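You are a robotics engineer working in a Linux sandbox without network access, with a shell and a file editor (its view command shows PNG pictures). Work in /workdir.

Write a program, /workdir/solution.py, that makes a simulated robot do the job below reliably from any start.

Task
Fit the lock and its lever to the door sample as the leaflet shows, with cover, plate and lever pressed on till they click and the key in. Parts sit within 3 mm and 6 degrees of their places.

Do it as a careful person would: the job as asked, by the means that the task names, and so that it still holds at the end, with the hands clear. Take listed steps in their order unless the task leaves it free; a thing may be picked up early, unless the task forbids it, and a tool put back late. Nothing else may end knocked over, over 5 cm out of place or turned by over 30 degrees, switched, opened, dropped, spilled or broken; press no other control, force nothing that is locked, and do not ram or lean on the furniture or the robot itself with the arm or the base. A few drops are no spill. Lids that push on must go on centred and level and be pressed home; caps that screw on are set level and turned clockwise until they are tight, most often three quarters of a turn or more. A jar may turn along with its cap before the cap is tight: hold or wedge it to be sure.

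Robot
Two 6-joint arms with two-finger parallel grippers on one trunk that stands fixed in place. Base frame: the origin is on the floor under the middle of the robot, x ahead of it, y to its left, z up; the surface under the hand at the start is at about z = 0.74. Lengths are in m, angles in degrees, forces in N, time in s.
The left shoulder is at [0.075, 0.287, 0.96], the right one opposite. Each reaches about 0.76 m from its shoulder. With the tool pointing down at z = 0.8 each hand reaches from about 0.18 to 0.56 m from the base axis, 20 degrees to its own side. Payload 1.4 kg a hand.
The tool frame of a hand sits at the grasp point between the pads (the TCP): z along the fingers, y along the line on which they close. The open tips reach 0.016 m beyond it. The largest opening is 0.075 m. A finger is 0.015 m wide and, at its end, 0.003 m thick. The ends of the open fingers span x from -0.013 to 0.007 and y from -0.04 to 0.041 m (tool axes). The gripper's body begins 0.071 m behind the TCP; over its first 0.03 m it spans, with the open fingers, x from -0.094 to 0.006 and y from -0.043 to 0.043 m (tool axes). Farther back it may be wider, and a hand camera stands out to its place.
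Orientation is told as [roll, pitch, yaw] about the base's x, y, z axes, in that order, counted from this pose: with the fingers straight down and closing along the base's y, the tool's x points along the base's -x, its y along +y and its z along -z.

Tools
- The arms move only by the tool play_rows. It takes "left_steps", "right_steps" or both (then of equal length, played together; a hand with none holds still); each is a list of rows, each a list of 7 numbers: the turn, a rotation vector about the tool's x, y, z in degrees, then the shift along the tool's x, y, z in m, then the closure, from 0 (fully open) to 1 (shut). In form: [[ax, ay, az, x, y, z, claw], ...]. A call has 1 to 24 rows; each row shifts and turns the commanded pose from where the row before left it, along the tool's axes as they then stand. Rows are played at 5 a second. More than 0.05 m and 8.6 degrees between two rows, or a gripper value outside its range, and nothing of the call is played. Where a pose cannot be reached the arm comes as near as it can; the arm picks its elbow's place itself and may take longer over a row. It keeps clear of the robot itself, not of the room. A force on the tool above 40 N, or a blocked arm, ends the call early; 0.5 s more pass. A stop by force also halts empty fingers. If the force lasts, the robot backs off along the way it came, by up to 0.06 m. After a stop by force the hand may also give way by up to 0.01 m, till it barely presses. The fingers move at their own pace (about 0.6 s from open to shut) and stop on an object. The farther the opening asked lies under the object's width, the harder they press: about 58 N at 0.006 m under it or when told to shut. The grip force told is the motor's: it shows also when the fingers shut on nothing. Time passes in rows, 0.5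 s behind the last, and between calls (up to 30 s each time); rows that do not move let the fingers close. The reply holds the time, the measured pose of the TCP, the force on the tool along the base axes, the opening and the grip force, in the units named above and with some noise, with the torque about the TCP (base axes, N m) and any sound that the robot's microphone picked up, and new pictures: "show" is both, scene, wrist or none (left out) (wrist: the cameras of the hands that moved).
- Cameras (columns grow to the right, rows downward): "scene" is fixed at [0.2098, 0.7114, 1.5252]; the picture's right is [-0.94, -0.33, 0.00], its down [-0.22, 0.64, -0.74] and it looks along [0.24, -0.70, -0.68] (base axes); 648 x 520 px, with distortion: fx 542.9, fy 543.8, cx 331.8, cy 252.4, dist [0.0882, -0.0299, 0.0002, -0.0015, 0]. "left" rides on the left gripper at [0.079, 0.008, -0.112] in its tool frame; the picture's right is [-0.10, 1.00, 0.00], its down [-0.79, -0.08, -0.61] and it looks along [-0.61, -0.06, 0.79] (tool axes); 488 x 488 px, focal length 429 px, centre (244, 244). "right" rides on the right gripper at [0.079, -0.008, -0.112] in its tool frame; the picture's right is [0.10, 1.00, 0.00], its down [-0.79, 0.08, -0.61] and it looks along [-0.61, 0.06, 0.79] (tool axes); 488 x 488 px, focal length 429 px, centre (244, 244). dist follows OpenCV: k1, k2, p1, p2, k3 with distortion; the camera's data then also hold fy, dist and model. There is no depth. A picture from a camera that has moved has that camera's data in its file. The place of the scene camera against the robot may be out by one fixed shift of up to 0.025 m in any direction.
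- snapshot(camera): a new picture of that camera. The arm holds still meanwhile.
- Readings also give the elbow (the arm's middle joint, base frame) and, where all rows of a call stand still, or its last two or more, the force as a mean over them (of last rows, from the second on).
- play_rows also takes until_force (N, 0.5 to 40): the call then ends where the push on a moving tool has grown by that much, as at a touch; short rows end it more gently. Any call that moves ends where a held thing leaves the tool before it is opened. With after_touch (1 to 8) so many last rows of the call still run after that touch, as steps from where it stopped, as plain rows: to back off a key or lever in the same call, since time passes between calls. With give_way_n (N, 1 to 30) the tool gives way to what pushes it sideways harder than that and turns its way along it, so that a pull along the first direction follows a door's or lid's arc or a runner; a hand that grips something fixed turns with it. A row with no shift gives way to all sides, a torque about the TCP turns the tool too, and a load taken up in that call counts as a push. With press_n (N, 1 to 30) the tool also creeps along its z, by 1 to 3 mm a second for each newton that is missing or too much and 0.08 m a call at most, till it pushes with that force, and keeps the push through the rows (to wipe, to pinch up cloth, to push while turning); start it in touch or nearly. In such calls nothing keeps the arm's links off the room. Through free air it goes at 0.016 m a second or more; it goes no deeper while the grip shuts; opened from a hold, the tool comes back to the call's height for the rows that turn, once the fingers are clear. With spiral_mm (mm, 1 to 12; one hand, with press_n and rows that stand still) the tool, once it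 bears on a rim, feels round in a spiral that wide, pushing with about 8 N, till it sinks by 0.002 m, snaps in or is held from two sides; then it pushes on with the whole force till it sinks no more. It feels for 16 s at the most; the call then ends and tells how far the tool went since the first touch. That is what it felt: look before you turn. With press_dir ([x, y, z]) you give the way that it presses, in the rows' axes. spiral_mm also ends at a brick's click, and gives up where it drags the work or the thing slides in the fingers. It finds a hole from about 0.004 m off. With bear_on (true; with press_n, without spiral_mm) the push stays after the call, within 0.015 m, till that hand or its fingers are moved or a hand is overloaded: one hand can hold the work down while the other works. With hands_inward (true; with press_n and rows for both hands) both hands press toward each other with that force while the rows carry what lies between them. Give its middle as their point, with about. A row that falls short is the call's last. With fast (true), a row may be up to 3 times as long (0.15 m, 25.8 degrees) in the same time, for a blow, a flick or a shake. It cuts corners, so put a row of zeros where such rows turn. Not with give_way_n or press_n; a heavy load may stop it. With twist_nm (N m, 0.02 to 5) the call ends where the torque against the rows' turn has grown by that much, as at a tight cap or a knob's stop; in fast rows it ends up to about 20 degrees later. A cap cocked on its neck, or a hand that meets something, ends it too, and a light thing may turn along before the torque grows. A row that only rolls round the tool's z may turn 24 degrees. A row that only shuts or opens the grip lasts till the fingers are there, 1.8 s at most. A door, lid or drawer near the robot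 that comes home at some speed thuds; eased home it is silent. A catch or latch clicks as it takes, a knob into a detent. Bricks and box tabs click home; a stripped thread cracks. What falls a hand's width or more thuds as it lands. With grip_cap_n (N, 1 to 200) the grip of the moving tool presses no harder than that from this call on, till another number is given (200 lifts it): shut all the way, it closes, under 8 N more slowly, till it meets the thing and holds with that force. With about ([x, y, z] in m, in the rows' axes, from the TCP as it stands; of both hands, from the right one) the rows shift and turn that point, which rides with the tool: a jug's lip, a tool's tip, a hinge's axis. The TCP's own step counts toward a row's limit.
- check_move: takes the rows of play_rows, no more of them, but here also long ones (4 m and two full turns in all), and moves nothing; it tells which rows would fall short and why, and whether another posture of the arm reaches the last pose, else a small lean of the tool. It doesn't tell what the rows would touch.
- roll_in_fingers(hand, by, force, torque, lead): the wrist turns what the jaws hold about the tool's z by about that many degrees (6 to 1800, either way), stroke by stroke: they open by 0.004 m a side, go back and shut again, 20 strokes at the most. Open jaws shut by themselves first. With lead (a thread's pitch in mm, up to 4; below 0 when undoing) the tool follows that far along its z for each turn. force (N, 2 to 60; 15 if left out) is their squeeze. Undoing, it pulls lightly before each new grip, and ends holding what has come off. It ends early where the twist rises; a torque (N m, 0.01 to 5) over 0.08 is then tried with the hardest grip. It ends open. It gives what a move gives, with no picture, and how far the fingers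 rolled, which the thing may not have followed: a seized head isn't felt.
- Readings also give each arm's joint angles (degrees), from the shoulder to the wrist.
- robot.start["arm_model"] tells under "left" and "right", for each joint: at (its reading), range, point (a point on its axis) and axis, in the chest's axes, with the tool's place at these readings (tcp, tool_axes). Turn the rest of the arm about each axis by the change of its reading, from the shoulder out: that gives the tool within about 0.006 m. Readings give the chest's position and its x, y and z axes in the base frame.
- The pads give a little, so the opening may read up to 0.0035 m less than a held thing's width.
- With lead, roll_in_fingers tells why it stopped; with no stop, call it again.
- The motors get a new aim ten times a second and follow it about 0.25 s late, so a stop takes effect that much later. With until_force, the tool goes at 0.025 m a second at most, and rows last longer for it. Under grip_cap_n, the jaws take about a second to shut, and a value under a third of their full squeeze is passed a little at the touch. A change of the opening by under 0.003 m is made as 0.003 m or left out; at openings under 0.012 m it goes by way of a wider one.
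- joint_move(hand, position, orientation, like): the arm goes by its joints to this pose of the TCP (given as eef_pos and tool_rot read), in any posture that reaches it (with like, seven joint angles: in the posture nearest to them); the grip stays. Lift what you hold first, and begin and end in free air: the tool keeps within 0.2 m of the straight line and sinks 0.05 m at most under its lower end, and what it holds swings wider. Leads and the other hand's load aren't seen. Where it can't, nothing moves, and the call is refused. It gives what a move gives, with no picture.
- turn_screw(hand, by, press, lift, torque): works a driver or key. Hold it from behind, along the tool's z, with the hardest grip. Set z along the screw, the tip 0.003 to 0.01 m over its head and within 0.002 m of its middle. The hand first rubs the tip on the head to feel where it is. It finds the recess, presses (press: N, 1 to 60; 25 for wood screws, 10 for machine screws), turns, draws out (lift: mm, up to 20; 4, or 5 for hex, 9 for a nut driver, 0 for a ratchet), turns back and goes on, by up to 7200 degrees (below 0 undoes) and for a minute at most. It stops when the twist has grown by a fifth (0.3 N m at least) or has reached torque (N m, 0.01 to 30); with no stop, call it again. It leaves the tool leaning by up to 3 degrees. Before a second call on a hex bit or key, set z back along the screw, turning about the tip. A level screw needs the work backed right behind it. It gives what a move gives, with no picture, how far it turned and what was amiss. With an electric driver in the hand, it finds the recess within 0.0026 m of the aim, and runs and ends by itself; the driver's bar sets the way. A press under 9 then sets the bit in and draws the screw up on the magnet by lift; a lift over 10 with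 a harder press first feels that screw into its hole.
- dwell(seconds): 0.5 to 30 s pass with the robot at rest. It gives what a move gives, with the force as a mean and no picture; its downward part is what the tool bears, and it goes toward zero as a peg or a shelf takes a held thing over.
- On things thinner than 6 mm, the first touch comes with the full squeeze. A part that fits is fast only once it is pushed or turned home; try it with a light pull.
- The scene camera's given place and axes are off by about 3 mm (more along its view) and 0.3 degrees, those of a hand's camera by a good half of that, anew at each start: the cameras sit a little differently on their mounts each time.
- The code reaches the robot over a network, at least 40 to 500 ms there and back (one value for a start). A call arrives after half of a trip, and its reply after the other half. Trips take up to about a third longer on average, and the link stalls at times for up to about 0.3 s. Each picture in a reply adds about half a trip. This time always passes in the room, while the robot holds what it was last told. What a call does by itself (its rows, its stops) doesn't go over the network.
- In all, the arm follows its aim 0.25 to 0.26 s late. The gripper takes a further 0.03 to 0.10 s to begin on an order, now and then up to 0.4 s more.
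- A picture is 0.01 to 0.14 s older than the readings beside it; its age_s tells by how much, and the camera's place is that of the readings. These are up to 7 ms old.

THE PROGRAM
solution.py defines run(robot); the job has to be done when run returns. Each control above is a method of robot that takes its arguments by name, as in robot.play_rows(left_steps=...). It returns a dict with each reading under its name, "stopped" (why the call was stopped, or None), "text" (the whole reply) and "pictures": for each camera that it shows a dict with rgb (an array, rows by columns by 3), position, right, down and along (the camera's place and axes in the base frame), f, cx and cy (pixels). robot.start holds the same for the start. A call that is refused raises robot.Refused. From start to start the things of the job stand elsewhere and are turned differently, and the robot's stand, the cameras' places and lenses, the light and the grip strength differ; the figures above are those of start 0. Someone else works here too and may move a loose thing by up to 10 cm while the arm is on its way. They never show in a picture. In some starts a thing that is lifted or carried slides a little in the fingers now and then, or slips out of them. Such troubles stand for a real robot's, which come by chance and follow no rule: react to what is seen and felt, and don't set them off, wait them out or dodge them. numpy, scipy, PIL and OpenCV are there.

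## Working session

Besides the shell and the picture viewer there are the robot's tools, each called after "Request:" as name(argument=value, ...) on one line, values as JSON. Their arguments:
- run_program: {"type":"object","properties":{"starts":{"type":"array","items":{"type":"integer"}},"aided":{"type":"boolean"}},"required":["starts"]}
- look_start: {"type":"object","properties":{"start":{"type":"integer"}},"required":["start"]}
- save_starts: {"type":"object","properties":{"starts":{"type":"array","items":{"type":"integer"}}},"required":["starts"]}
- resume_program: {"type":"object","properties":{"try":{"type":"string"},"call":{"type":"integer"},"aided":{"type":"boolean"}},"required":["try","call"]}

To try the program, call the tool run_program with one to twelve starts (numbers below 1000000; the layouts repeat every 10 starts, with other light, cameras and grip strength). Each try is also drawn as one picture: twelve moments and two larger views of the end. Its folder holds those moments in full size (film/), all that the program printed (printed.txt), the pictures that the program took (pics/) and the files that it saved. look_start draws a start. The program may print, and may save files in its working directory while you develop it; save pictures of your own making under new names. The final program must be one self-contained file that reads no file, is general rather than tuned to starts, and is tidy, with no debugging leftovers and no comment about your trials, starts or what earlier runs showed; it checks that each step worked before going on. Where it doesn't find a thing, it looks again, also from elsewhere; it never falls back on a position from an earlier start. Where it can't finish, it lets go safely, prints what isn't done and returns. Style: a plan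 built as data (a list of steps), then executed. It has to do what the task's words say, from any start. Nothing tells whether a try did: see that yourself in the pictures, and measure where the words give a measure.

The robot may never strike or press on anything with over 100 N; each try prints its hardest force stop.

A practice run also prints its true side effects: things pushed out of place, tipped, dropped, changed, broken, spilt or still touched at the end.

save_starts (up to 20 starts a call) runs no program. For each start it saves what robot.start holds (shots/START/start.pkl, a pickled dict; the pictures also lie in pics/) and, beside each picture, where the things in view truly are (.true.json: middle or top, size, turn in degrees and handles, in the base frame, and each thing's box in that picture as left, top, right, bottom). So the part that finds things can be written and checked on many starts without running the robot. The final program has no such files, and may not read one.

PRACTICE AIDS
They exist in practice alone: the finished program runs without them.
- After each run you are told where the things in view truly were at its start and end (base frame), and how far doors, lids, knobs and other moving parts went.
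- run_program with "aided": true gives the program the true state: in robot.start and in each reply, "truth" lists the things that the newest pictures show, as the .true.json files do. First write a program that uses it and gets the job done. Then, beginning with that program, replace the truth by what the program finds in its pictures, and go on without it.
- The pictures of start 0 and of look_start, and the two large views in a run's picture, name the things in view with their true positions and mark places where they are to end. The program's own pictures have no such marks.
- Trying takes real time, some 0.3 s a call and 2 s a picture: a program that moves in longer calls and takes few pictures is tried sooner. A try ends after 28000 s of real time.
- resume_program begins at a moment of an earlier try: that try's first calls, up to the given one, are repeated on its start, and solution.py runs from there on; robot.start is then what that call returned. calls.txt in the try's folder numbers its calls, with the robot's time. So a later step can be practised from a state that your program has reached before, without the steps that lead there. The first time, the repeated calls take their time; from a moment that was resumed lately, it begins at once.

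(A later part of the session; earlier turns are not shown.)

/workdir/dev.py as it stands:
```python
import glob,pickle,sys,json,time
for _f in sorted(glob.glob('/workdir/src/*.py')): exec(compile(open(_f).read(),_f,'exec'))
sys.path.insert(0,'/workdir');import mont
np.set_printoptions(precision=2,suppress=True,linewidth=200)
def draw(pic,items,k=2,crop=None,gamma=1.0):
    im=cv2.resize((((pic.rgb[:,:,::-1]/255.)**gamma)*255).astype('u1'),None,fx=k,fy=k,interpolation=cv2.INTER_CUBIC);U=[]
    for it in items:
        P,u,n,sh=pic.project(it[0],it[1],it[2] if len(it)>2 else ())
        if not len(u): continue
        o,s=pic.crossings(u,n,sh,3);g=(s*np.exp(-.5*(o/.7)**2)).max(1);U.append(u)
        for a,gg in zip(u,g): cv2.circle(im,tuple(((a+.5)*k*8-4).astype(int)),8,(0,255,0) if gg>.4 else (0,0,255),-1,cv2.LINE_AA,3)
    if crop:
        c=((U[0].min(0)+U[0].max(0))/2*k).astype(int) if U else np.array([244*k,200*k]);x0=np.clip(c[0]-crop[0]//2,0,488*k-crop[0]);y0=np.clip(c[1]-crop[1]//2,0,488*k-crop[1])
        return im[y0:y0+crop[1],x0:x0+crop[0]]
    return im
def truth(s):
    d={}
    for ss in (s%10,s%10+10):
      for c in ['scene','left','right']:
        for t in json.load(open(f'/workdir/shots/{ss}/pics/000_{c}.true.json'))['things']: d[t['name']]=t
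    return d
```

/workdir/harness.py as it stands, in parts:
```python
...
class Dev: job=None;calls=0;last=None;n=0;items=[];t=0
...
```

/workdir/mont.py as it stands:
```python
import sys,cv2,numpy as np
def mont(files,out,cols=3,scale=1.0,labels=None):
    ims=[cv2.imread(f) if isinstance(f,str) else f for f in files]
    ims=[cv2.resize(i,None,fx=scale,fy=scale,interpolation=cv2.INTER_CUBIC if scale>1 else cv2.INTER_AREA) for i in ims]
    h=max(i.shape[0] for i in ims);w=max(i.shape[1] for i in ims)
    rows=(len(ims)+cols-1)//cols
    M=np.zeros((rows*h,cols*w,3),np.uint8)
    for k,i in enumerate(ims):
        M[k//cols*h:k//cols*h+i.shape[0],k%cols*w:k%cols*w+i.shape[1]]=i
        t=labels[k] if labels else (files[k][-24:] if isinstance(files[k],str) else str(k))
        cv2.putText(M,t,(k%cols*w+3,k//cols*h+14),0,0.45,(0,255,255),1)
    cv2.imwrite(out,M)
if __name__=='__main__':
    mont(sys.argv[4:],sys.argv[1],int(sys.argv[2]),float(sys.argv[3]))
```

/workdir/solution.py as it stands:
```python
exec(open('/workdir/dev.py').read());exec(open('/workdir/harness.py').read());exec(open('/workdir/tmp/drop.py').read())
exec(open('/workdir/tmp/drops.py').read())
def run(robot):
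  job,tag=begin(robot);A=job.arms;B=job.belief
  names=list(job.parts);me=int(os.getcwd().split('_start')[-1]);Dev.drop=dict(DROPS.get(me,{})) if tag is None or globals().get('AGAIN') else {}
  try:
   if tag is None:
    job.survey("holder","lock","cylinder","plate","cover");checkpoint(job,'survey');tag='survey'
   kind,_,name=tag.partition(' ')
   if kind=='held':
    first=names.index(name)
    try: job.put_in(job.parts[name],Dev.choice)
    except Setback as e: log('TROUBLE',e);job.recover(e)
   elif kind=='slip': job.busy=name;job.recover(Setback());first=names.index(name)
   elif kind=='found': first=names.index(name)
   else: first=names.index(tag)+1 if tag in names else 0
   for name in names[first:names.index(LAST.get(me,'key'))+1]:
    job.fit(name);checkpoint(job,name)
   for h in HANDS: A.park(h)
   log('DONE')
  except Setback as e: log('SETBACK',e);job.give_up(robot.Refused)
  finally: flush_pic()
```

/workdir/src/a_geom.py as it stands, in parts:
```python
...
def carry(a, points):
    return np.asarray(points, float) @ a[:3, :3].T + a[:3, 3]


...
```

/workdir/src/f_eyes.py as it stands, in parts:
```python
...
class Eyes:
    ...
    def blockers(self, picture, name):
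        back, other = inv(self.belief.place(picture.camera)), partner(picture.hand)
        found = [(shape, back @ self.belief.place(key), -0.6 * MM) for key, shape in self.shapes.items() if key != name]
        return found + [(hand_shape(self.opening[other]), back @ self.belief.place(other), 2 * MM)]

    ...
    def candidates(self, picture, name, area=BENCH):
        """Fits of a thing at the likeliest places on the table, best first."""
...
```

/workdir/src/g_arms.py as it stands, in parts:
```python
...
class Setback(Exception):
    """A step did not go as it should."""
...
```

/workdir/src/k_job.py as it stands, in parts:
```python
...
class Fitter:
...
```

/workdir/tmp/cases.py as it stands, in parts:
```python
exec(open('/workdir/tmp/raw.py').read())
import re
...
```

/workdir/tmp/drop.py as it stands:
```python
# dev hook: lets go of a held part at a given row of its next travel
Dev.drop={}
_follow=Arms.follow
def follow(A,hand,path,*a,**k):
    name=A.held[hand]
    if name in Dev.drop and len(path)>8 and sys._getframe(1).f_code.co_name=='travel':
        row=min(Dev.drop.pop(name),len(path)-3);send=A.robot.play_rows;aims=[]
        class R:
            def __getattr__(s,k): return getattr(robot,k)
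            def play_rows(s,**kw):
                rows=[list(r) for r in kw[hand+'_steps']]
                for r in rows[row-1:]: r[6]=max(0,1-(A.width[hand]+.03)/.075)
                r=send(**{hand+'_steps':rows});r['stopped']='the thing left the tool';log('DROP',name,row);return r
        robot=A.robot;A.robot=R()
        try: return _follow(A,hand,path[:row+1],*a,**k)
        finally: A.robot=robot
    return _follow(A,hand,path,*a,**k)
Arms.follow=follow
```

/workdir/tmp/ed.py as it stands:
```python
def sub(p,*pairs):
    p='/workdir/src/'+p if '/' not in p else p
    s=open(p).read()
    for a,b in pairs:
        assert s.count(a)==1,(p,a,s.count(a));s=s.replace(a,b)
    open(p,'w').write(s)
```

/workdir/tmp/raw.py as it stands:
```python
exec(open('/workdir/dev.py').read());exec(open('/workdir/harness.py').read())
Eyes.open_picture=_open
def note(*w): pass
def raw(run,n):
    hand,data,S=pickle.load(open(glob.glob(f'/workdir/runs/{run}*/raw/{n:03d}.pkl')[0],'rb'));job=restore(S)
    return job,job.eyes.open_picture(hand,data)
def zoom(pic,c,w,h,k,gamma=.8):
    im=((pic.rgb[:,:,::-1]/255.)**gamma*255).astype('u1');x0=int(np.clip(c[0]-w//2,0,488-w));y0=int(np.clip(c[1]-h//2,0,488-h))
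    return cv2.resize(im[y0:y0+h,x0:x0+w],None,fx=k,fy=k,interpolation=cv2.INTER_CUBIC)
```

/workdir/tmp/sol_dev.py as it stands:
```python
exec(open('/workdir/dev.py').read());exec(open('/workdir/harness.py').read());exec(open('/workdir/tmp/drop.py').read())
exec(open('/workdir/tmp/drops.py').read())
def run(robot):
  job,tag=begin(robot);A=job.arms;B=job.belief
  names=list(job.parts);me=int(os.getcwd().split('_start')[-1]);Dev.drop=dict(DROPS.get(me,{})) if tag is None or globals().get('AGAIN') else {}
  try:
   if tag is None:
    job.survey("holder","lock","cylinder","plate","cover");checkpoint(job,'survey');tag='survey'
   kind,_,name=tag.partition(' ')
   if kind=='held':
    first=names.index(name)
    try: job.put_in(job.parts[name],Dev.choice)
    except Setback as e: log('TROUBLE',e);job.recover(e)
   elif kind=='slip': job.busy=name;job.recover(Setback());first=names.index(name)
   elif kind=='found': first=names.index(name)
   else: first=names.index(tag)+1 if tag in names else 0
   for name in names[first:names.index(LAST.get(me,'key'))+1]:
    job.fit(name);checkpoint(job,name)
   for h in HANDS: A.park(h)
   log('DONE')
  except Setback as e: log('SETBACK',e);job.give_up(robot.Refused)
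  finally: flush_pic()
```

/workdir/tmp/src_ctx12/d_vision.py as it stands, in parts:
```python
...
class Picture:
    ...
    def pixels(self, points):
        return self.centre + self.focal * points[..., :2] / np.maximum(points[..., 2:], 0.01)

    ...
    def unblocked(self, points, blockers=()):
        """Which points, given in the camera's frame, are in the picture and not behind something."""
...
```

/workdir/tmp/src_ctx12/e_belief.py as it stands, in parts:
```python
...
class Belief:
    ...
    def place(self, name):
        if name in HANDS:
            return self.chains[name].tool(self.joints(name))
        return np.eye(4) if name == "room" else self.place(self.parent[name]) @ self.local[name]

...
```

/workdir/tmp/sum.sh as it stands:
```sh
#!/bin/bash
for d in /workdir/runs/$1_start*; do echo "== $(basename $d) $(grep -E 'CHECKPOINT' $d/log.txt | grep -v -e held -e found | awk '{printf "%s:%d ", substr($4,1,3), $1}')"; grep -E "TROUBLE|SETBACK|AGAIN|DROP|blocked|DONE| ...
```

```bash
cd /workdir && head -24 runs/049_start46/log.txt | cut -c1-150; echo; awk '$1>331 && $1<385' runs/050_start62/log.txt | cut -c1-170
```

```text
103.6   pic 11 l door 0.51/84/0.26 s8 [ 1.1 -0.9 -3.2 -0.4  0.5 -0. ]
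103.6   pic 11 l lock 0.66/208 s0 [ 0.1 -0.1 -0.1 -0.1  0.  -0.1]
106.4   pic 12 l door 0.79/199/0.75 s19 [ 1.1  2.7 -1.2  0.  -0.   0. ]
106.4   pic 12 l lock 0.68/208 s0 [ 0.   0.1  0.1 -0.  -0.1  0. ]
110.3   corner [2.  5.6 1.2] [-0.   3.   2.8]
111.5   corner [8.5 9.8 1.6] [-0.6  2.9  3.5]
111.5   corner [8.5 9.8 1.6] [-0.6  2.9  3.5]
114.9   corner [18.5 -0.3  1.4] [-0.4  0.   1.4]
117.0   corner [37.5  0.5  1.6] [-0.6  0.2 -0.1]
118.9   corner [53.2  0.6  1.2] [-0.5 -0.  -0.5]
125.5   pic 13 l door 0.82/208/0.84 s6 [-2.8  0.9  0.4 -0.2 -0.1  0.1]
125.5   pic 13 l lock 0.73/107 s7 [-0.8 -0.6 -1.6  0.3  0.3  0.2]
125.5   corner [53.3 -0.1 -1. ] [-0.1  0.2 -0.5]
125.5   settle [  9.6   0.5 -11.2] [-4.  -0.9 -0.6]
127.5   settle [-0.2  1.1 -2.3] [-0.2 -0.1 -0. ]
128.6   settle [ 0.7  0.3 -1.2] [-0.2 -0.  -0.1]
132.6   tip [-1.6 -0.3  0.2]
135.8   short -1.4660151938492016
137.8   pic 14 l door 0.84/221/0.88 s2 [-1.4  0.4  0.2 -0.   0.  -0.1]
137.8   pic 14 l lock 0.72/110 s5 [ 0.5  0.2 -0.9 -0.  -0.  -0. ]
137.8   corner [76.7  0.2 -0.5] [-0.  -0.1 -0. ]
139.6 CALL 56 dwell {'seconds': 0.5} F [-0.8, 1.1, -0.3] 
139.6 CHECKPOINT 56 lock
149.2 TAKE cylinder right 16.00781940259082 [ 0.   5.7 -8.2] 0.017

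331.3   pic 39 r door 0.87/229/0.93 s1 [-0.1  0.4  1.   0.1 -0.2 -0. ]
331.3   pic 39 r lock 0.70/92 s6 [-0.3  0.8 -0.1  0.1 -0.2 -0.3]
331.3   corner [75.3  0.6 -0.3] [ 0.1 -0.1 -0.1]
332.9 CALL 135 dwell {'seconds': 0.5} F [-0.1, 0.6, -1.2] 
332.9 CHECKPOINT 135 lock
332.9 TAKE cylinder right 18.34227791521194 [ 0.   8.2 -5.7] 0.017
341.8   pic 40 r cylinder 0.66/104 s8 [-0.1  3.  -1.6 -0.3  0.5  2. ]
343.9   pic 41 r cylinder 0.77/82 s4 [-0.1  1.3 -1.  -0.1  0.1  0.6]
347.0   settle [-5.8 -0.5 -2.7] [-0.2 -0.3  0.1]
348.2   settle [-2.4 -0.7 -0.9] [-0.1 -0.2  0. ]
349.2   settle [-0.1 -0.9  0. ] [ 0.  0. -0.]
349.2   pic 42 r cylinder 0.66/143/0.28 s7 [-1.5 -0.2 -0.   0.1 -0.1 -0. ]
349.2   settle [-0.2 -1.8  0.9] [-0.  0.  0.]
350.8   settle [ 0.3 -1.3  0.4] [ 0.   0.1 -0. ]
351.8   settle [ 0.5 -0.5  0.2] [-0.1 -0.  -0. ]
353.2 closed 9.6 17.0 [ 0.5 -0.   0.2 -0.1 -0.  -0. ]
354.6 TROUBLE the fingers did not close on the cylinder
362.1   pic 43 r cylinder 0.74/216/0.94 s-1 NEW
362.1 TAKE cylinder right 22.019858053473182 [ 0.   8.2 -5.7] 0.017
366.8   pic 44 r cylinder 0.70/107 s4 [ 1.4 -0.5 -1.2 -0.3  0.2 -0.5]
368.8   pic 45 r cylinder 0.75/100 s1 [ 0.2  0.5 -0.2 -0.   0.1 -0.3]
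372.0   settle [-5.2  0.1 -3.9] [-0.2 -0.1  0.2]
373.2   settle [ 1.9 -0.2  0.4] [-0.1  0.4 -0. ]
373.2   pic 46 r cylinder 0.73/112 s3 [-0.  -0.4 -0.4 -0.  -0.2 -0.3]
373.2   settle [ 0.8 -0.3  0.6] [-0.3  0.4 -0.1]
375.0 closed 16.2 17.0 [ 0.8 -0.   0.6 -0.3  0.4 -0.1]
376.7   pic 47 r cylinder 0.82/56 s1 [-0.  -1.3 -0.5 -0.3  0.2 -0.4]
376.7 in hand [ 0.  -0.1  0.9 -0.5  0.1 -0.5] 1.2545926961029603
378.1 CALL 165 dwell {'seconds': 0.5} F [2.4, 0.1, -2.5] 
378.1 CHECKPOINT 165 held cylinder
```

```bash
cd /workdir && python mont.py tmp/m.png 3 0.5 runs/050_start62/dbg/04{0,1,2,4,5,6}.jpg
```

```text
(no output)
```

View /workdir/tmp/m.png

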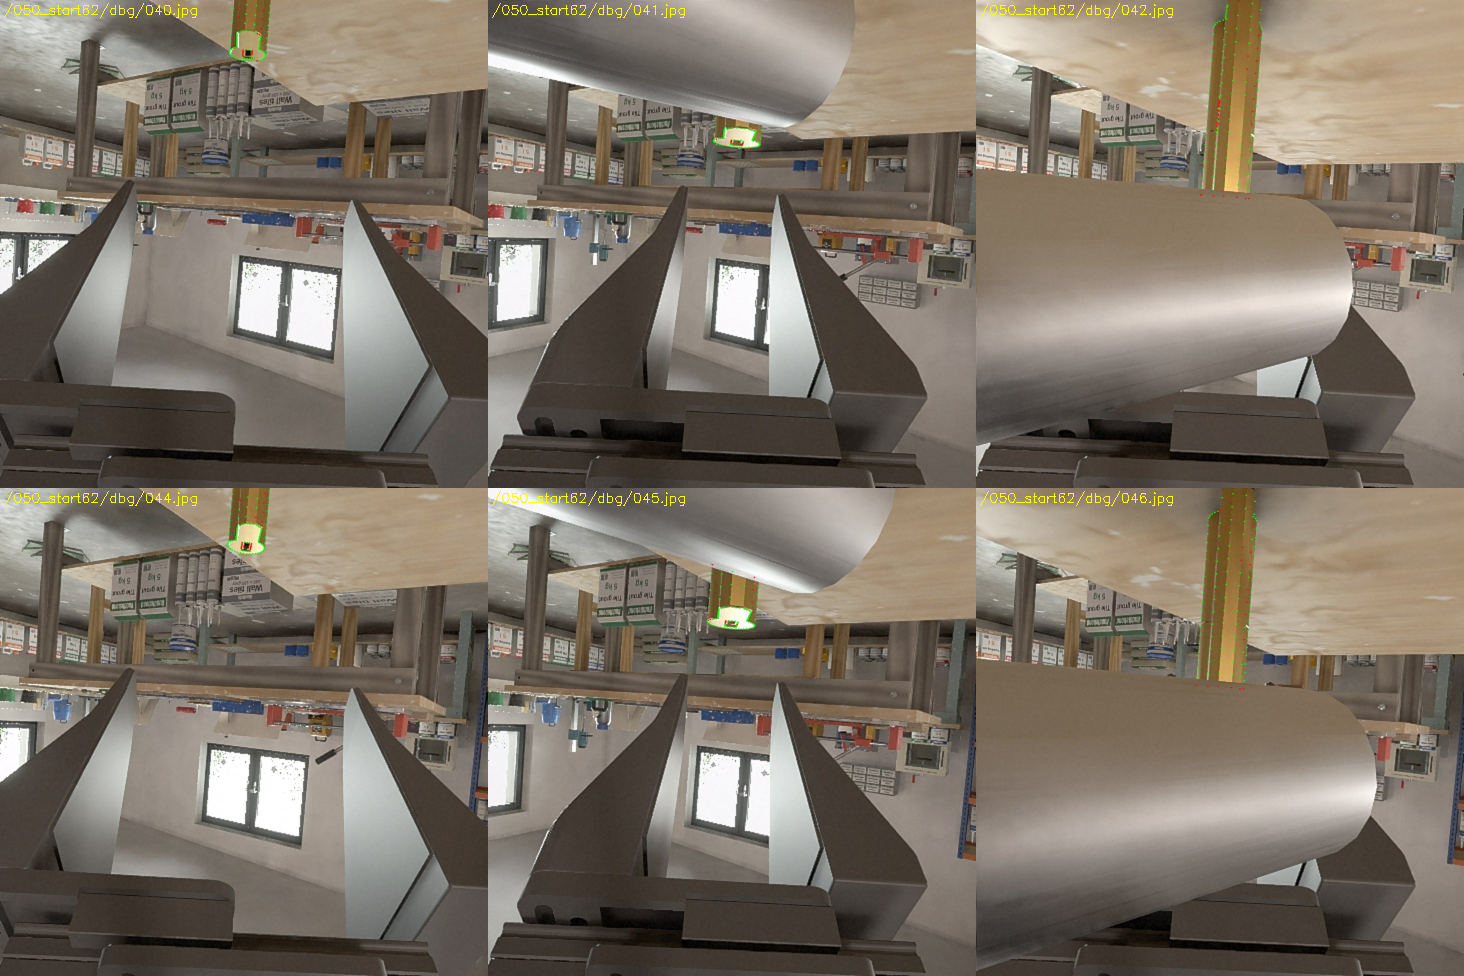

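```bash
cd /workdir && cat >> tmp/drop.py <<'E'
Dev.force=set()
_put=Fitter.put_in
def put_in(job,part,choice):
    if part.name in Dev.force: Dev.force.discard(part.name);raise Setback('forced lay-down')
    return _put(job,part,choice)
Fitter.put_in=put_in
E
python - <<'E'
import sys;sys.path.insert(0,'/workdir/tmp')
from ed import sub
sub('/workdir/tmp/sol_dev.py',("  try:\n   if tag is None:","  Dev.force=set(FORCE.get(me,())) if tag is None or globals().get('AGAIN') else set()\n  try:\n   if tag is None:"))
E
cat > tmp/drops.py <<'E'
DROPS={84:dict(key=5),85:dict(spindle=7),86:dict(lever=7),87:dict(cover=6,plate=7),88:dict(lock=6),89:dict(rose=8,key=8)}
FORCE={84:['lock'],85:['lock','cylinder'],86:['rose','key'],87:['spindle'],88:['lever','cover'],89:['plate']}
LAST={}
E
cp tmp/sol_dev.py solution.py; python -c "exec(open('solution.py').read())"
```

```text
(no output)
```

Request:
run_program(starts=[84,85,86,87,88,89])

```text
start 84: the program ran to its end; ended at 728 s after 347 calls; force stops 0; side effects: none; picture: runs/051_start84/film.png
truly, at the start (base frame, m): mortise lock middle [0.532, 0.235, 0.771], turned -80.0 degrees; lock cylinder middle [0.661, -0.349, 0.774], turned -145.0 degrees; square spindle middle [0.398, -0.302, 0.791], turned -100.0 degrees; handle rose middle [0.464, -0.329, 0.769], turned -100.0 degrees; door key middle [0.375, -0.436, 0.772], turned -100.0 degrees; keyhole plate middle [0.396, 0.229, 0.744], turned -138.0 degrees; door lever middle [0.49, -0.455, 0.798], turned -100.0 degrees; fittings holder middle [0.425, -0.383, 0.768], turned -100.0 degrees; lock rest middle [0.542, 0.236, 0.752], turned -80.0 degrees
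truly, at the end (base frame, m): mortise lock middle [0.559, -0.055, 0.786], turned -90.0 degrees; lock cylinder middle [0.58, -0.106, 0.786], turned -90.0 degrees; square spindle middle [0.58, -0.025, 0.798], turned -90.0 degrees; handle rose middle [0.58, -0.025, 0.806], turned -90.0 degrees; door key middle [0.386, -0.41, 0.773], turned -105.0 degrees; rose cover middle [0.58, -0.025, 0.812], turned -163.0 degrees; keyhole plate middle [0.58, -0.105, 0.812], turned -90.0 degrees; door lever middle [0.636, -0.025, 0.846], turned -90.0 degrees; fittings holder middle [0.425, -0.383, 0.768], turned -100.0 degrees; drain grate middle [0.481, 0.485, 0.76], turned -90.0 degrees; grate rest middle [0.481, 0.485, 0.749], turned -90.0 degrees; lock rest middle [0.545, 0.236, 0.752], turned -79.0 degrees; drain frame middle [0.485, 0.615, 0.76], turned -90.0 degrees; dip tube middle [0.585, 0.482, 0.761], turned -90.0 degrees

start 85: the program ran to its end; ended at 353 s after 126 calls; force stops 0; side effects: none; picture: runs/051_start85/film.png
truly, at the start (base frame, m): mortise lock middle [0.653, 0.222, 0.771], turned -105.0 degrees; lock cylinder middle [0.393, -0.405, 0.774], turned 8.0 degrees; square spindle middle [0.496, -0.378, 0.791], turned -69.0 degrees; handle rose middle [0.567, -0.366, 0.769], turned -69.0 degrees; door key middle [0.545, -0.504, 0.772], turned -69.0 degrees; rose cover middle [0.465, 0.17, 0.745], turned -71.0 degrees; keyhole plate middle [0.365, 0.09, 0.744], turned -72.0 degrees; door lever middle [0.654, -0.461, 0.798], turned -69.0 degrees; fittings holder middle [0.561, -0.433, 0.768], turned -69.0 degrees
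truly, at the end (base frame, m): mortise lock middle [0.653, 0.222, 0.771], turned -105.0 degrees; lock cylinder middle [0.393, -0.405, 0.774], turned 8.0 degrees; square spindle middle [0.496, -0.378, 0.791], turned -69.0 degrees; handle rose middle [0.567, -0.366, 0.769], turned -69.0 degrees; door key middle [0.545, -0.504, 0.772], turned -69.0 degrees; rose cover middle [0.465, 0.17, 0.745], turned -71.0 degrees; door lever middle [0.654, -0.461, 0.798], turned -69.0 degrees; drain grate middle [0.431, 0.485, 0.76], turned -90.0 degrees; grate rest middle [0.431, 0.485, 0.749], turned -90.0 degrees; dip tube middle [0.535, 0.482, 0.761], turned -90.0 degrees; drain frame middle [0.435, 0.615, 0.76], turned -90.0 degrees; fittings holder middle [0.561, -0.433, 0.768], turned -69.0 degrees; trap cup middle [0.542, 0.565, 0.772], turned -90.0 degrees

start 86: the program ran to its end; ended at 1684 s after 1062 calls; force stops 0; side effects: none; picture: runs/051_start86/film.png
truly, at the start (base frame, m): mortise lock middle [0.589, 0.288, 0.771], turned -108.0 degrees; lock cylinder middle [0.559, -0.255, 0.774], turned 136.0 degrees; square spindle middle [0.29, -0.372, 0.791], turned -62.0 degrees; handle rose middle [0.359, -0.352, 0.769], turned -62.0 degrees; door key middle [0.354, -0.491, 0.772], turned -62.0 degrees; rose cover middle [0.39, 0.169, 0.745], turned -144.0 degrees; keyhole plate middle [0.293, -0.012, 0.744], turned -53.0 degrees; door lever middle [0.457, -0.436, 0.798], turned -62.0 degrees; fittings holder middle [0.361, -0.419, 0.768], turned -62.0 degrees
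truly, at the end (base frame, m): mortise lock middle [0.509, -0.055, 0.786], turned -90.0 degrees; lock cylinder middle [0.53, -0.106, 0.786], turned -90.0 degrees; door key middle [0.53, -0.097, 0.822], turned -92.0 degrees; rose cover middle [0.53, -0.025, 0.812], turned 170.0 degrees; keyhole plate middle [0.53, -0.105, 0.812], turned -90.0 degrees; door lever middle [0.586, -0.026, 0.846], turned -91.0 degrees; fittings holder middle [0.36, -0.419, 0.768], turned -62.0 degrees; drain grate middle [0.431, 0.485, 0.76], turned -90.0 degrees; grate rest middle [0.431, 0.485, 0.749], turned -90.0 degrees

start 87: the program ran to its end; ended at 1112 s after 544 calls; force stops 0; side effects: none; picture: runs/051_start87/film.png
truly, at the start (base frame, m): mortise lock middle [0.597, 0.229, 0.771], turned -115.0 degrees; lock cylinder middle [0.347, -0.343, 0.774], turned -41.0 degrees; square spindle middle [0.46, -0.303, 0.791], turned -93.0 degrees; handle rose middle [0.529, -0.322, 0.769], turned -93.0 degrees; door key middle [0.453, -0.438, 0.772], turned -93.0 degrees; rose cover middle [0.411, -0.081, 0.745], turned 86.0 degrees; keyhole plate middle [0.449, 0.173, 0.744], turned -23.0 degrees; door lever middle [0.57, -0.444, 0.798], turned -93.0 degrees; fittings holder middle [0.496, -0.38, 0.768], turned -93.0 degrees
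truly, at the end (base frame, m): mortise lock middle [0.509, -0.105, 0.786], turned -90.0 degrees; lock cylinder middle [0.53, -0.156, 0.786], turned -90.0 degrees; square spindle middle [0.53, -0.075, 0.798], turned -90.0 degrees; door key middle [0.53, -0.148, 0.822], turned -90.0 degrees; rose cover middle [0.53, -0.075, 0.812], turned 35.0 degrees; keyhole plate middle [0.53, -0.155, 0.812], turned -90.0 degrees; door lever middle [0.586, -0.075, 0.846], turned -90.0 degrees; drain grate middle [0.431, 0.435, 0.76], turned -90.0 degrees; fittings holder middle [0.495, -0.38, 0.768], turned -93.0 degrees; drain frame middle [0.435, 0.565, 0.76], turned -90.0 degrees; dip tube middle [0.535, 0.432, 0.761], turned -90.0 degrees; trap cup middle [0.542, 0.515, 0.772], turned -90.0 degrees

start 88: the program ran to its end; ended at 977 s after 482 calls; force stops 0; side effects: none; picture: runs/051_start88/film.png
truly, at the start (base frame, m): mortise lock middle [0.615, 0.307, 0.771], turned -64.0 degrees; lock cylinder middle [0.403, -0.001, 0.774], turned -40.0 degrees; square spindle middle [0.406, -0.216, 0.791], turned -98.0 degrees; handle rose middle [0.473, -0.24, 0.769], turned -98.0 degrees; door key middle [0.387, -0.349, 0.772], turned -98.0 degrees; rose cover middle [0.469, 0.435, 0.745], turned 52.0 degrees; keyhole plate middle [0.403, 0.069, 0.744], turned -110.0 degrees; door lever middle [0.503, -0.366, 0.798], turned -98.0 degrees; fittings holder middle [0.435, -0.296, 0.768], turned -98.0 degrees
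truly, at the end (base frame, m): mortise lock middle [0.559, -0.005, 0.786], turned -90.0 degrees; lock cylinder middle [0.58, -0.055, 0.786], turned -90.0 degrees; door key middle [0.58, -0.047, 0.822], turned -90.0 degrees; rose cover middle [0.58, 0.025, 0.812], turned -55.0 degrees; keyhole plate middle [0.58, -0.055, 0.812], turned -90.0 degrees; door lever middle [0.636, 0.026, 0.846], turned -89.0 degrees; fittings holder middle [0.435, -0.296, 0.768], turned -98.0 degrees; drain grate middle [0.481, 0.535, 0.76], turned -90.0 degrees; grate rest middle [0.481, 0.535, 0.749], turned -90.0 degrees

start 89: the program ran to its end; ended at 1220 s after 533 calls; force stops 0; side effects: none; picture: runs/051_start89/film.png
truly, at the start (base frame, m): mortise lock middle [0.617, 0.296, 0.771], turned -73.0 degrees; lock cylinder middle [0.466, -0.273, 0.774], turned 47.0 degrees; square spindle middle [0.42, -0.342, 0.791], turned -94.0 degrees; handle rose middle [0.489, -0.362, 0.769], turned -94.0 degrees; door key middle [0.411, -0.476, 0.772], turned -94.0 degrees; rose cover middle [0.346, 0.144, 0.745], turned -120.0 degrees; keyhole plate middle [0.362, 0.005, 0.744], turned -51.0 degrees; door lever middle [0.527, -0.485, 0.798], turned -94.0 degrees; fittings holder middle [0.455, -0.419, 0.768], turned -94.0 degrees
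truly, at the end (base frame, m): mortise lock middle [0.509, -0.055, 0.786], turned -90.0 degrees; lock cylinder middle [0.53, -0.106, 0.786], turned -90.0 degrees; door key middle [0.63, -0.36, 0.743], turned -116.0 degrees; rose cover middle [0.53, -0.025, 0.812], turned -166.0 degrees; keyhole plate middle [0.53, -0.105, 0.812], turned -90.0 degrees; door lever middle [0.586, -0.025, 0.846], turned -90.0 degrees; fittings holder middle [0.454, -0.419, 0.768], turned -94.0 degrees; drain grate middle [0.431, 0.485, 0.76], turned -90.0 degrees; grate rest middle [0.431, 0.485, 0.749], turned -90.0 degrees; dip tube middle [0.535, 0.482, 0.761], turned -90.0 degrees
```

```bash
cd /workdir; bash tmp/sum.sh 051 22 150
```

```text
== 051_start84 sur:90 loc:254 cyl:324 spi:384 ros:446 cov:524 pla:600 lev:659 
114.7 TROUBLE forced lay-down
167.8 HUNT lock [516.6 -19.9 73.8] [-0.1 0. 10. ] merit 279 q 0.63 clear 3 afloat -0.2 proof 1.0 None
688.0 DROP key 5
688.0 TROUBLE the key slipped out of the fingers
715.1 HUNT key [ 359. -413.4 33.2] [-10. 0.2 0. ] merit 151 q 0.72 clear 3 afloat -0.3 proof 1.0 None
719.9 SETBACK no hand can bring the key to its place
== 051_start85 
344.4 SETBACK could not find the cover
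== 051_start86 sur:68 loc:132 cyl:189 spi:240 ros:1331 cov:1376 pla:1424 lev:1531 key:1677 
258.3 TROUBLE forced lay-down
302.6 HUNT rose [369.7 -0.1 9.3] [ 0. 0. 10.] merit 155 q 0.82 clear 3 afloat 0.7 proof 1.0 None
362.8 AGAIN
404.5 AGAIN
450.1 AGAIN
491.9 AGAIN
535.1 AGAIN
579.9 AGAIN
586.2 TROUBLE the rose does not go in
627.2 HUNT rose [368.9 1.6 9.5] [-0.1 -0. 10. ] merit 158 q 0.83 clear 3 afloat 0.9 proof 1.0 None
696.4 AGAIN
740.9 AGAIN
782.9 AGAIN
824.0 AGAIN
868.5 AGAIN
911.3 AGAIN
917.6 TROUBLE the rose does not go in
958.2 HUNT rose [369.1 0.2 9.5] [-0. 0.1 10. ] merit 162 q 0.84 clear 3 afloat 0.9 proof 1.0 None
1015.5 AGAIN
1056.2 AGAIN
1100.2 AGAIN
1149.0 AGAIN
== 051_start87 sur:280 loc:356 cyl:432 spi:615 ros:670 cov:842 pla:988 lev:1054 key:1107 
302.3 CALL 96 F [0.7, 0.5, -2.9] stopped in row 9 (left hand): the arm was blocked
453.6 TROUBLE forced lay-down
514.5 HUNT spindle [277.7 -3.4 48.3] [-0. 0.1 10. ] merit 126 q 0.77 clear 3 afloat 3.9 proof 1.0 None
575.4 AGAIN
691.3 DROP cover 6
691.3 TROUBLE the cover slipped out of the fingers
716.7 HUNT cover [ 380.3 -117.4 4.5] [ 0.1 -0. -10. ] merit 113 q 0.66 clear 3 afloat 0.4 proof 1.0 None
866.2 DROP plate 7
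866.2 TROUBLE the plate slipped out of the fingers
911.1 HUNT plate [442.5 145.8 3.4] [ 0.1 -0. 10. ] merit 142 q 0.69 clear 3 afloat -0.7 proof 1.0 None
1111.7 DONE
== 051_start88 sur:74 loc:307 cyl:375 spi:436 ros:486 cov:672 pla:730 lev:917 key:970 
142.8 DROP lock 6
142.8 TROUBLE the lock slipped out of the fingers
164.4 HUNT lock [599.6 240.5 26.1] [-3.5 -0.8 -9.3] merit 270 q 0.68 clear 3 afloat -3.0 proof 1.0 None
517.8 TROUBLE forced lay-down
578.5 HUNT cover [328.8 5.1 4.6] [ 0. 0.3 10. ] merit 101 q 0.65 clear 2 afloat -0.1 proof 1.0 None
608.9 HUNT cover [328.3 4.9 5.4] [ 0. 0.1 10. ] merit 213 q 0.72 clear 4 afloat 1.2 proof 1.0 None
750.0 TROUBLE forced lay-down
795.1 HUNT lever [419.7 -15.3 8.7] [ 0.1 10. -0. ] merit 136 q 0.62 clear 2 afloat -1.2 proof 1.0 None
813.2 HUNT lever [419.6 -15.3 9.3] [ 0. 10. 0.] merit 277 q 0.67 clear 4 afloat -0.4 proof 1.0 None
977.3 DONE
== 051_start89 sur:75 loc:145 cyl:223 spi:275 ros:919 cov:983 pla:1105 lev:1160 
298.1 DROP rose 8
298.1 TROUBLE the rose slipped out of the fingers
312.8 HUNT rose [ 476.9 -371.5 29.2] [-0. 0. 10.] merit 0 q 0.00 clear 0 afloat 0.0 proof 1.0 holder
329.5 HUNT rose [ 629. -303. 21.4] [-6.8 -7.3 -0.7] merit 0 q 0.42 clear 2 afloat -3.8 proof 1.0 None
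354.7 HUNT rose [ 631.2 -313. 20.1] [-4.6 -8.9 0.7] merit -30 q 0.35 clear 1 afloat -4.4 proof 1.0 None
383.6 HUNT rose [ 623.7 -239.9 12.2] [-4.4 6. 6.7] merit -20 q 0.39 clear 2 afloat -5.7 proof 1.0 None
409.1 HUNT rose [ 625.4 -272.4 14.2] [-6.8 -2.4 -6.9] merit 7 q 0.46 clear 3 afloat -9.7 proof 1.0 None
443.9 HUNT rose [ 609.3 -268.3 17.8] [-2.8 -6.5 7.1] merit 0 q 0.40 clear 1 afloat 0.7 proof 1.0 None
477.9 HUNT rose [ 624.7 -121.9 47.3] [-6.7 2.1 7.1] merit -6 q 0.56 clear 1 afloat -15.5 proof 1.0 None
511.8 HUNT rose [643.3 -99.7 66.2] [-5.7 4.8 6.6] merit -53 q 0.31 clear 0 afloat 3.3 proof 1.0 None
539.5 HUNT rose [ 627.1 -301. 26.9] [2.2 9.4 2.5] merit -46 q 0.32 clear 0 afloat 3.0 proof 1.0 None
573.1 HUNT rose [ 644.3 -295.4 13.6] [2.1 9.2 3.2] merit -37 q 0.37 clear 1 afloat -9.7 proof 1.0 None
600.7 HUNT rose [ 653.2 -148.1 14. ] [-1.9 7.2 6.7] merit 34 q 0.55 clear 1 afloat -4.0 proof 1.0 None
628.4 HUNT rose [681.3 -72. 27.8] [-7.2 3.6 -6. ] merit 26 q 0.45 clear 2 afloat 2.9 proof 1.0 None
649.8 HUNT rose [673.9 -79.3 18.4] [1.6 8. 5.8] merit 19 q 0.44 clear 3 afloat -1.3 proof 1.0 None
673.9 HUNT rose [ 626. -275.3 23. ] [-6.4 -1.5 -7.5] merit -13 q 0.38 clear 1 afloat 0.2 proof 1.0 None
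703.2 HUNT rose [ 489.6 -275.8 24.1] [-9.7 -2.5 0. ] merit 186 q 0.72 clear 4 afloat -0.8 proof 1.0 None
835.5 AGAIN
873.1 AGAIN
1001.6 TROUBLE forced lay-down
1041.0 HUNT plate [278.2 -3.5 5.1] [ 0.3 0.1 10. ] merit 181 q 0.79 clear 3 afloat 0.4 proof 1.0 None
1182.8 excess 1.2265736145186907
```

```bash
cd /workdir; grep -E "cover|plate" runs/051_start85/log.txt | cut -c1-110 | head -30; echo; grep -E "NEW|CALL" runs/051_start87/log.txt | awk '$1<305' | cut -c1-150 | grep -v " 0.00/0 " | head -20; tail -8 runs/051_start89/log.txt | cut -c1-170
```

```text
 10.0   pic 1 r plate 0.78/168/0.81 s-1 NEW
 46.1   pic 5 r plate 0.76/168/0.81 s1 [-0.2 -0.2  0.6  0.1 -0.1  0. ]
 71.2   pic 10 l plate 0.68/168/0.75 s1 [-0.3 -0.3  0.8 -0.1 -0.1  0.1]
140.7   pic 18 l plate 0.68/168/0.77 s3 [ 0.8 -0.5  0.8 -0.1 -0.3  0. ]
191.3   pic 25 r plate 0.77/168/0.83 s2 [-0.3 -0.1  0.1  0.2 -0.1  0.1]
206.5   pic 29 r plate 0.79/168/0.81 s2 [-0.   0.1  0.2  0.1 -0.1  0. ]
230.1   pic 34 l plate 0.67/168/0.73 s1 [ 0.   0.3  0.3 -0.1 -0.1 -0.1]
344.4 SETBACK could not find the cover

 54.4   pic 4 r holder 0.65/224/0.74 s-1 NEW
 54.4   pic 4 r cylinder 0.62/183/0.68 s-1 NEW
 77.1   pic 6 l lock 0.65/234/0.72 s-1 NEW
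 99.6   pic 9 l plate 0.73/168/0.80 s-1 NEW
277.7   pic 34 l cover 0.77/137/0.80 s-1 NEW
280.1 CALL 85 dwell {'seconds': 0.5} F [0.7, 0.0, 0.6] 
302.3 CALL 96 play_rows {} F [0.7, 0.5, -2.9] stopped in row 9 (left hand): the arm was blocked; the commanded pose is now the measured one
304.4 CALL 98 dwell {'seconds': 0.5} F [-0.1, 0.3, -0.2] 
1204.1   pic 129 r door 0.60/78 s3 [ 1.2 -0.2  0.1  0.2 -0.2  0.1]
1204.1   pic 129 r holder 0.82/53 s4 [-1.3 -0.6  1.2  0.   0.   0.2]
1209.0   pic 130 r door 0.67/62 s2 [ 0.8 -0.2  0.6  0.  -0.2  0.2]
1209.0   pic 130 r holder 0.84/83/0.92 s8 [-1.   0.1  0.6  0.1  0.4  0.1]
1209.0 HUNT key [ 621.2 -372.2    2.2] [-10.    0.   -0.2] merit 175 q 0.76 clear 3 afloat -1.3 proof 1.0 None
1213.3 CALL 530 dwell {'seconds': 0.5} F [0.8, -0.2, 0.1] 
1213.3 CHECKPOINT 530 found key
1213.3 SETBACK no hand can bring the key to its place
```

```bash
cd /workdir && cat > tmp/t2.py <<'E'
exec(open('/workdir/tmp/raw.py').read())
ims=[]
for run,true,ns in(('051_start85',(0.465,0.17),range(1,50)),('051_start87',(0.411,-0.081),range(1,35))):
  for n in ns:
    try: job,p=raw(run,n)
    except IndexError: break
    E=job.eyes;B=job.belief
    if 'door' not in E.shapes: continue
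    c=carry(inv(B.place(p.camera)),[[*true,0.749]]);px=p.pixels(c)[0]
    if not p.unblocked(c,E.blockers(p,'cover'))[0] or px.min()<25 or px.max()>463: continue
    fits=E.candidates(p,'cover')
    good=[(str(f),np.round((B.place(p.camera)@f.place)[:2,3],2).tolist()) for f in fits[:2]]
    xy=px.astype(int);print(run[-2:],n,p.hand[0],'d%.2f'%c[0,2],'grey %.2f'%p.paints['grey'][xy[1]-25:xy[1]+25,xy[0]-25:xy[0]+25].mean(),good)
    im=zoom(p,px,150,150,2,1);cv2.putText(im,'%s/%d'%(run[-2:],n),(3,14),0,.5,(0,255,255));ims.append(im)
ims+=[ims[0]*0]*(-len(ims)%5)
cv2.imwrite('tmp/m.png',np.vstack([np.hstack(ims[i:i+5]) for i in range(0,min(len(ims),20),5)]))
E
python tmp/t2.py
```

```text
85 2 r d0.43 grey 0.65 [('0.74/137/0.83', [0.46, 0.17]), ('0.00/0', [0.69, 0.19])]
85 5 r d0.61 grey 0.32 [('0.72/138/0.57', [0.46, 0.17]), ('0.71/138/0.61', [0.46, 0.17])]
85 9 l d0.47 grey 0.61 [('0.60/132/0.62', [0.46, 0.18]), ('0.42/95/0.48', [0.57, 0.5])]
85 10 l d0.46 grey 0.77 [('0.60/115/0.33', [0.36, 0.1]), ('0.52/109/0.66', [0.46, 0.18])]
85 13 r d0.47 grey 0.61 [('0.69/78/0.63', [0.46, 0.18]), ('0.33/117/0.43', [0.77, 0.0])]
85 25 r d0.55 grey 0.41 [('0.70/138/0.74', [0.46, 0.18]), ('0.64/113/0.26', [0.36, 0.1])]
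85 26 r d0.43 grey 0.59 [('0.73/137/0.81', [0.46, 0.18]), ('0.00/0', [0.69, 0.2])]
85 29 r d0.61 grey 0.30 [('0.73/138/0.64', [0.46, 0.18]), ('0.66/120/0.37', [0.36, 0.1])]
85 33 l d0.47 grey 0.58 [('0.61/116/0.65', [0.46, 0.18]), ('0.44/79/0.24', [0.57, 0.5])]
85 34 l d0.46 grey 0.77 [('0.60/131/0.32', [0.36, 0.1]), ('0.52/107/0.64', [0.46, 0.18])]
87 5 r d0.47 grey 0.65 [('0.64/137/0.64', [0.4, -0.08]), ('0.62/138/0.41', [0.44, 0.18])]
87 6 l d0.46 grey 0.35 [('0.75/138/0.81', [0.42, -0.1]), ('0.41/138/0.48', [0.8, -0.08])]
87 10 l d0.54 grey 0.48 [('0.72/137/0.74', [0.4, -0.08]), ('0.53/98/0.27', [0.44, 0.18])]
87 11 r d0.32 grey 0.86 [('0.72/131/0.94', [0.4, -0.08]), ('0.12/104/0.19', [0.32, -0.05])]
87 12 l d0.31 grey 0.74 [('0.73/102/0.77', [0.4, -0.08]), ('0.43/110/0.54', [0.72, -0.21])]
87 13 r d0.28 grey 0.99 [('0.74/86/0.94', [0.4, -0.07]), ('0.28/66/0.70', [0.44, 0.18])]
87 16 r d0.39 grey 0.72 [('0.62/138/0.67', [0.4, -0.08]), ('0.18/108/0.32', [0.71, -0.18])]
87 29 r d0.47 grey 0.56 [('0.69/137/0.81', [0.4, -0.07]), ('0.68/109/0.49', [0.44, 0.18])]
87 30 l d0.47 grey 0.66 [('0.75/137/0.89', [0.4, -0.07]), ('0.34/78/0.27', [0.7, -0.02])]
87 34 l d0.54 grey 0.47 [('0.77/137/0.80', [0.4, -0.07]), ('0.52/97/0.21', [0.44, 0.18])]
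```

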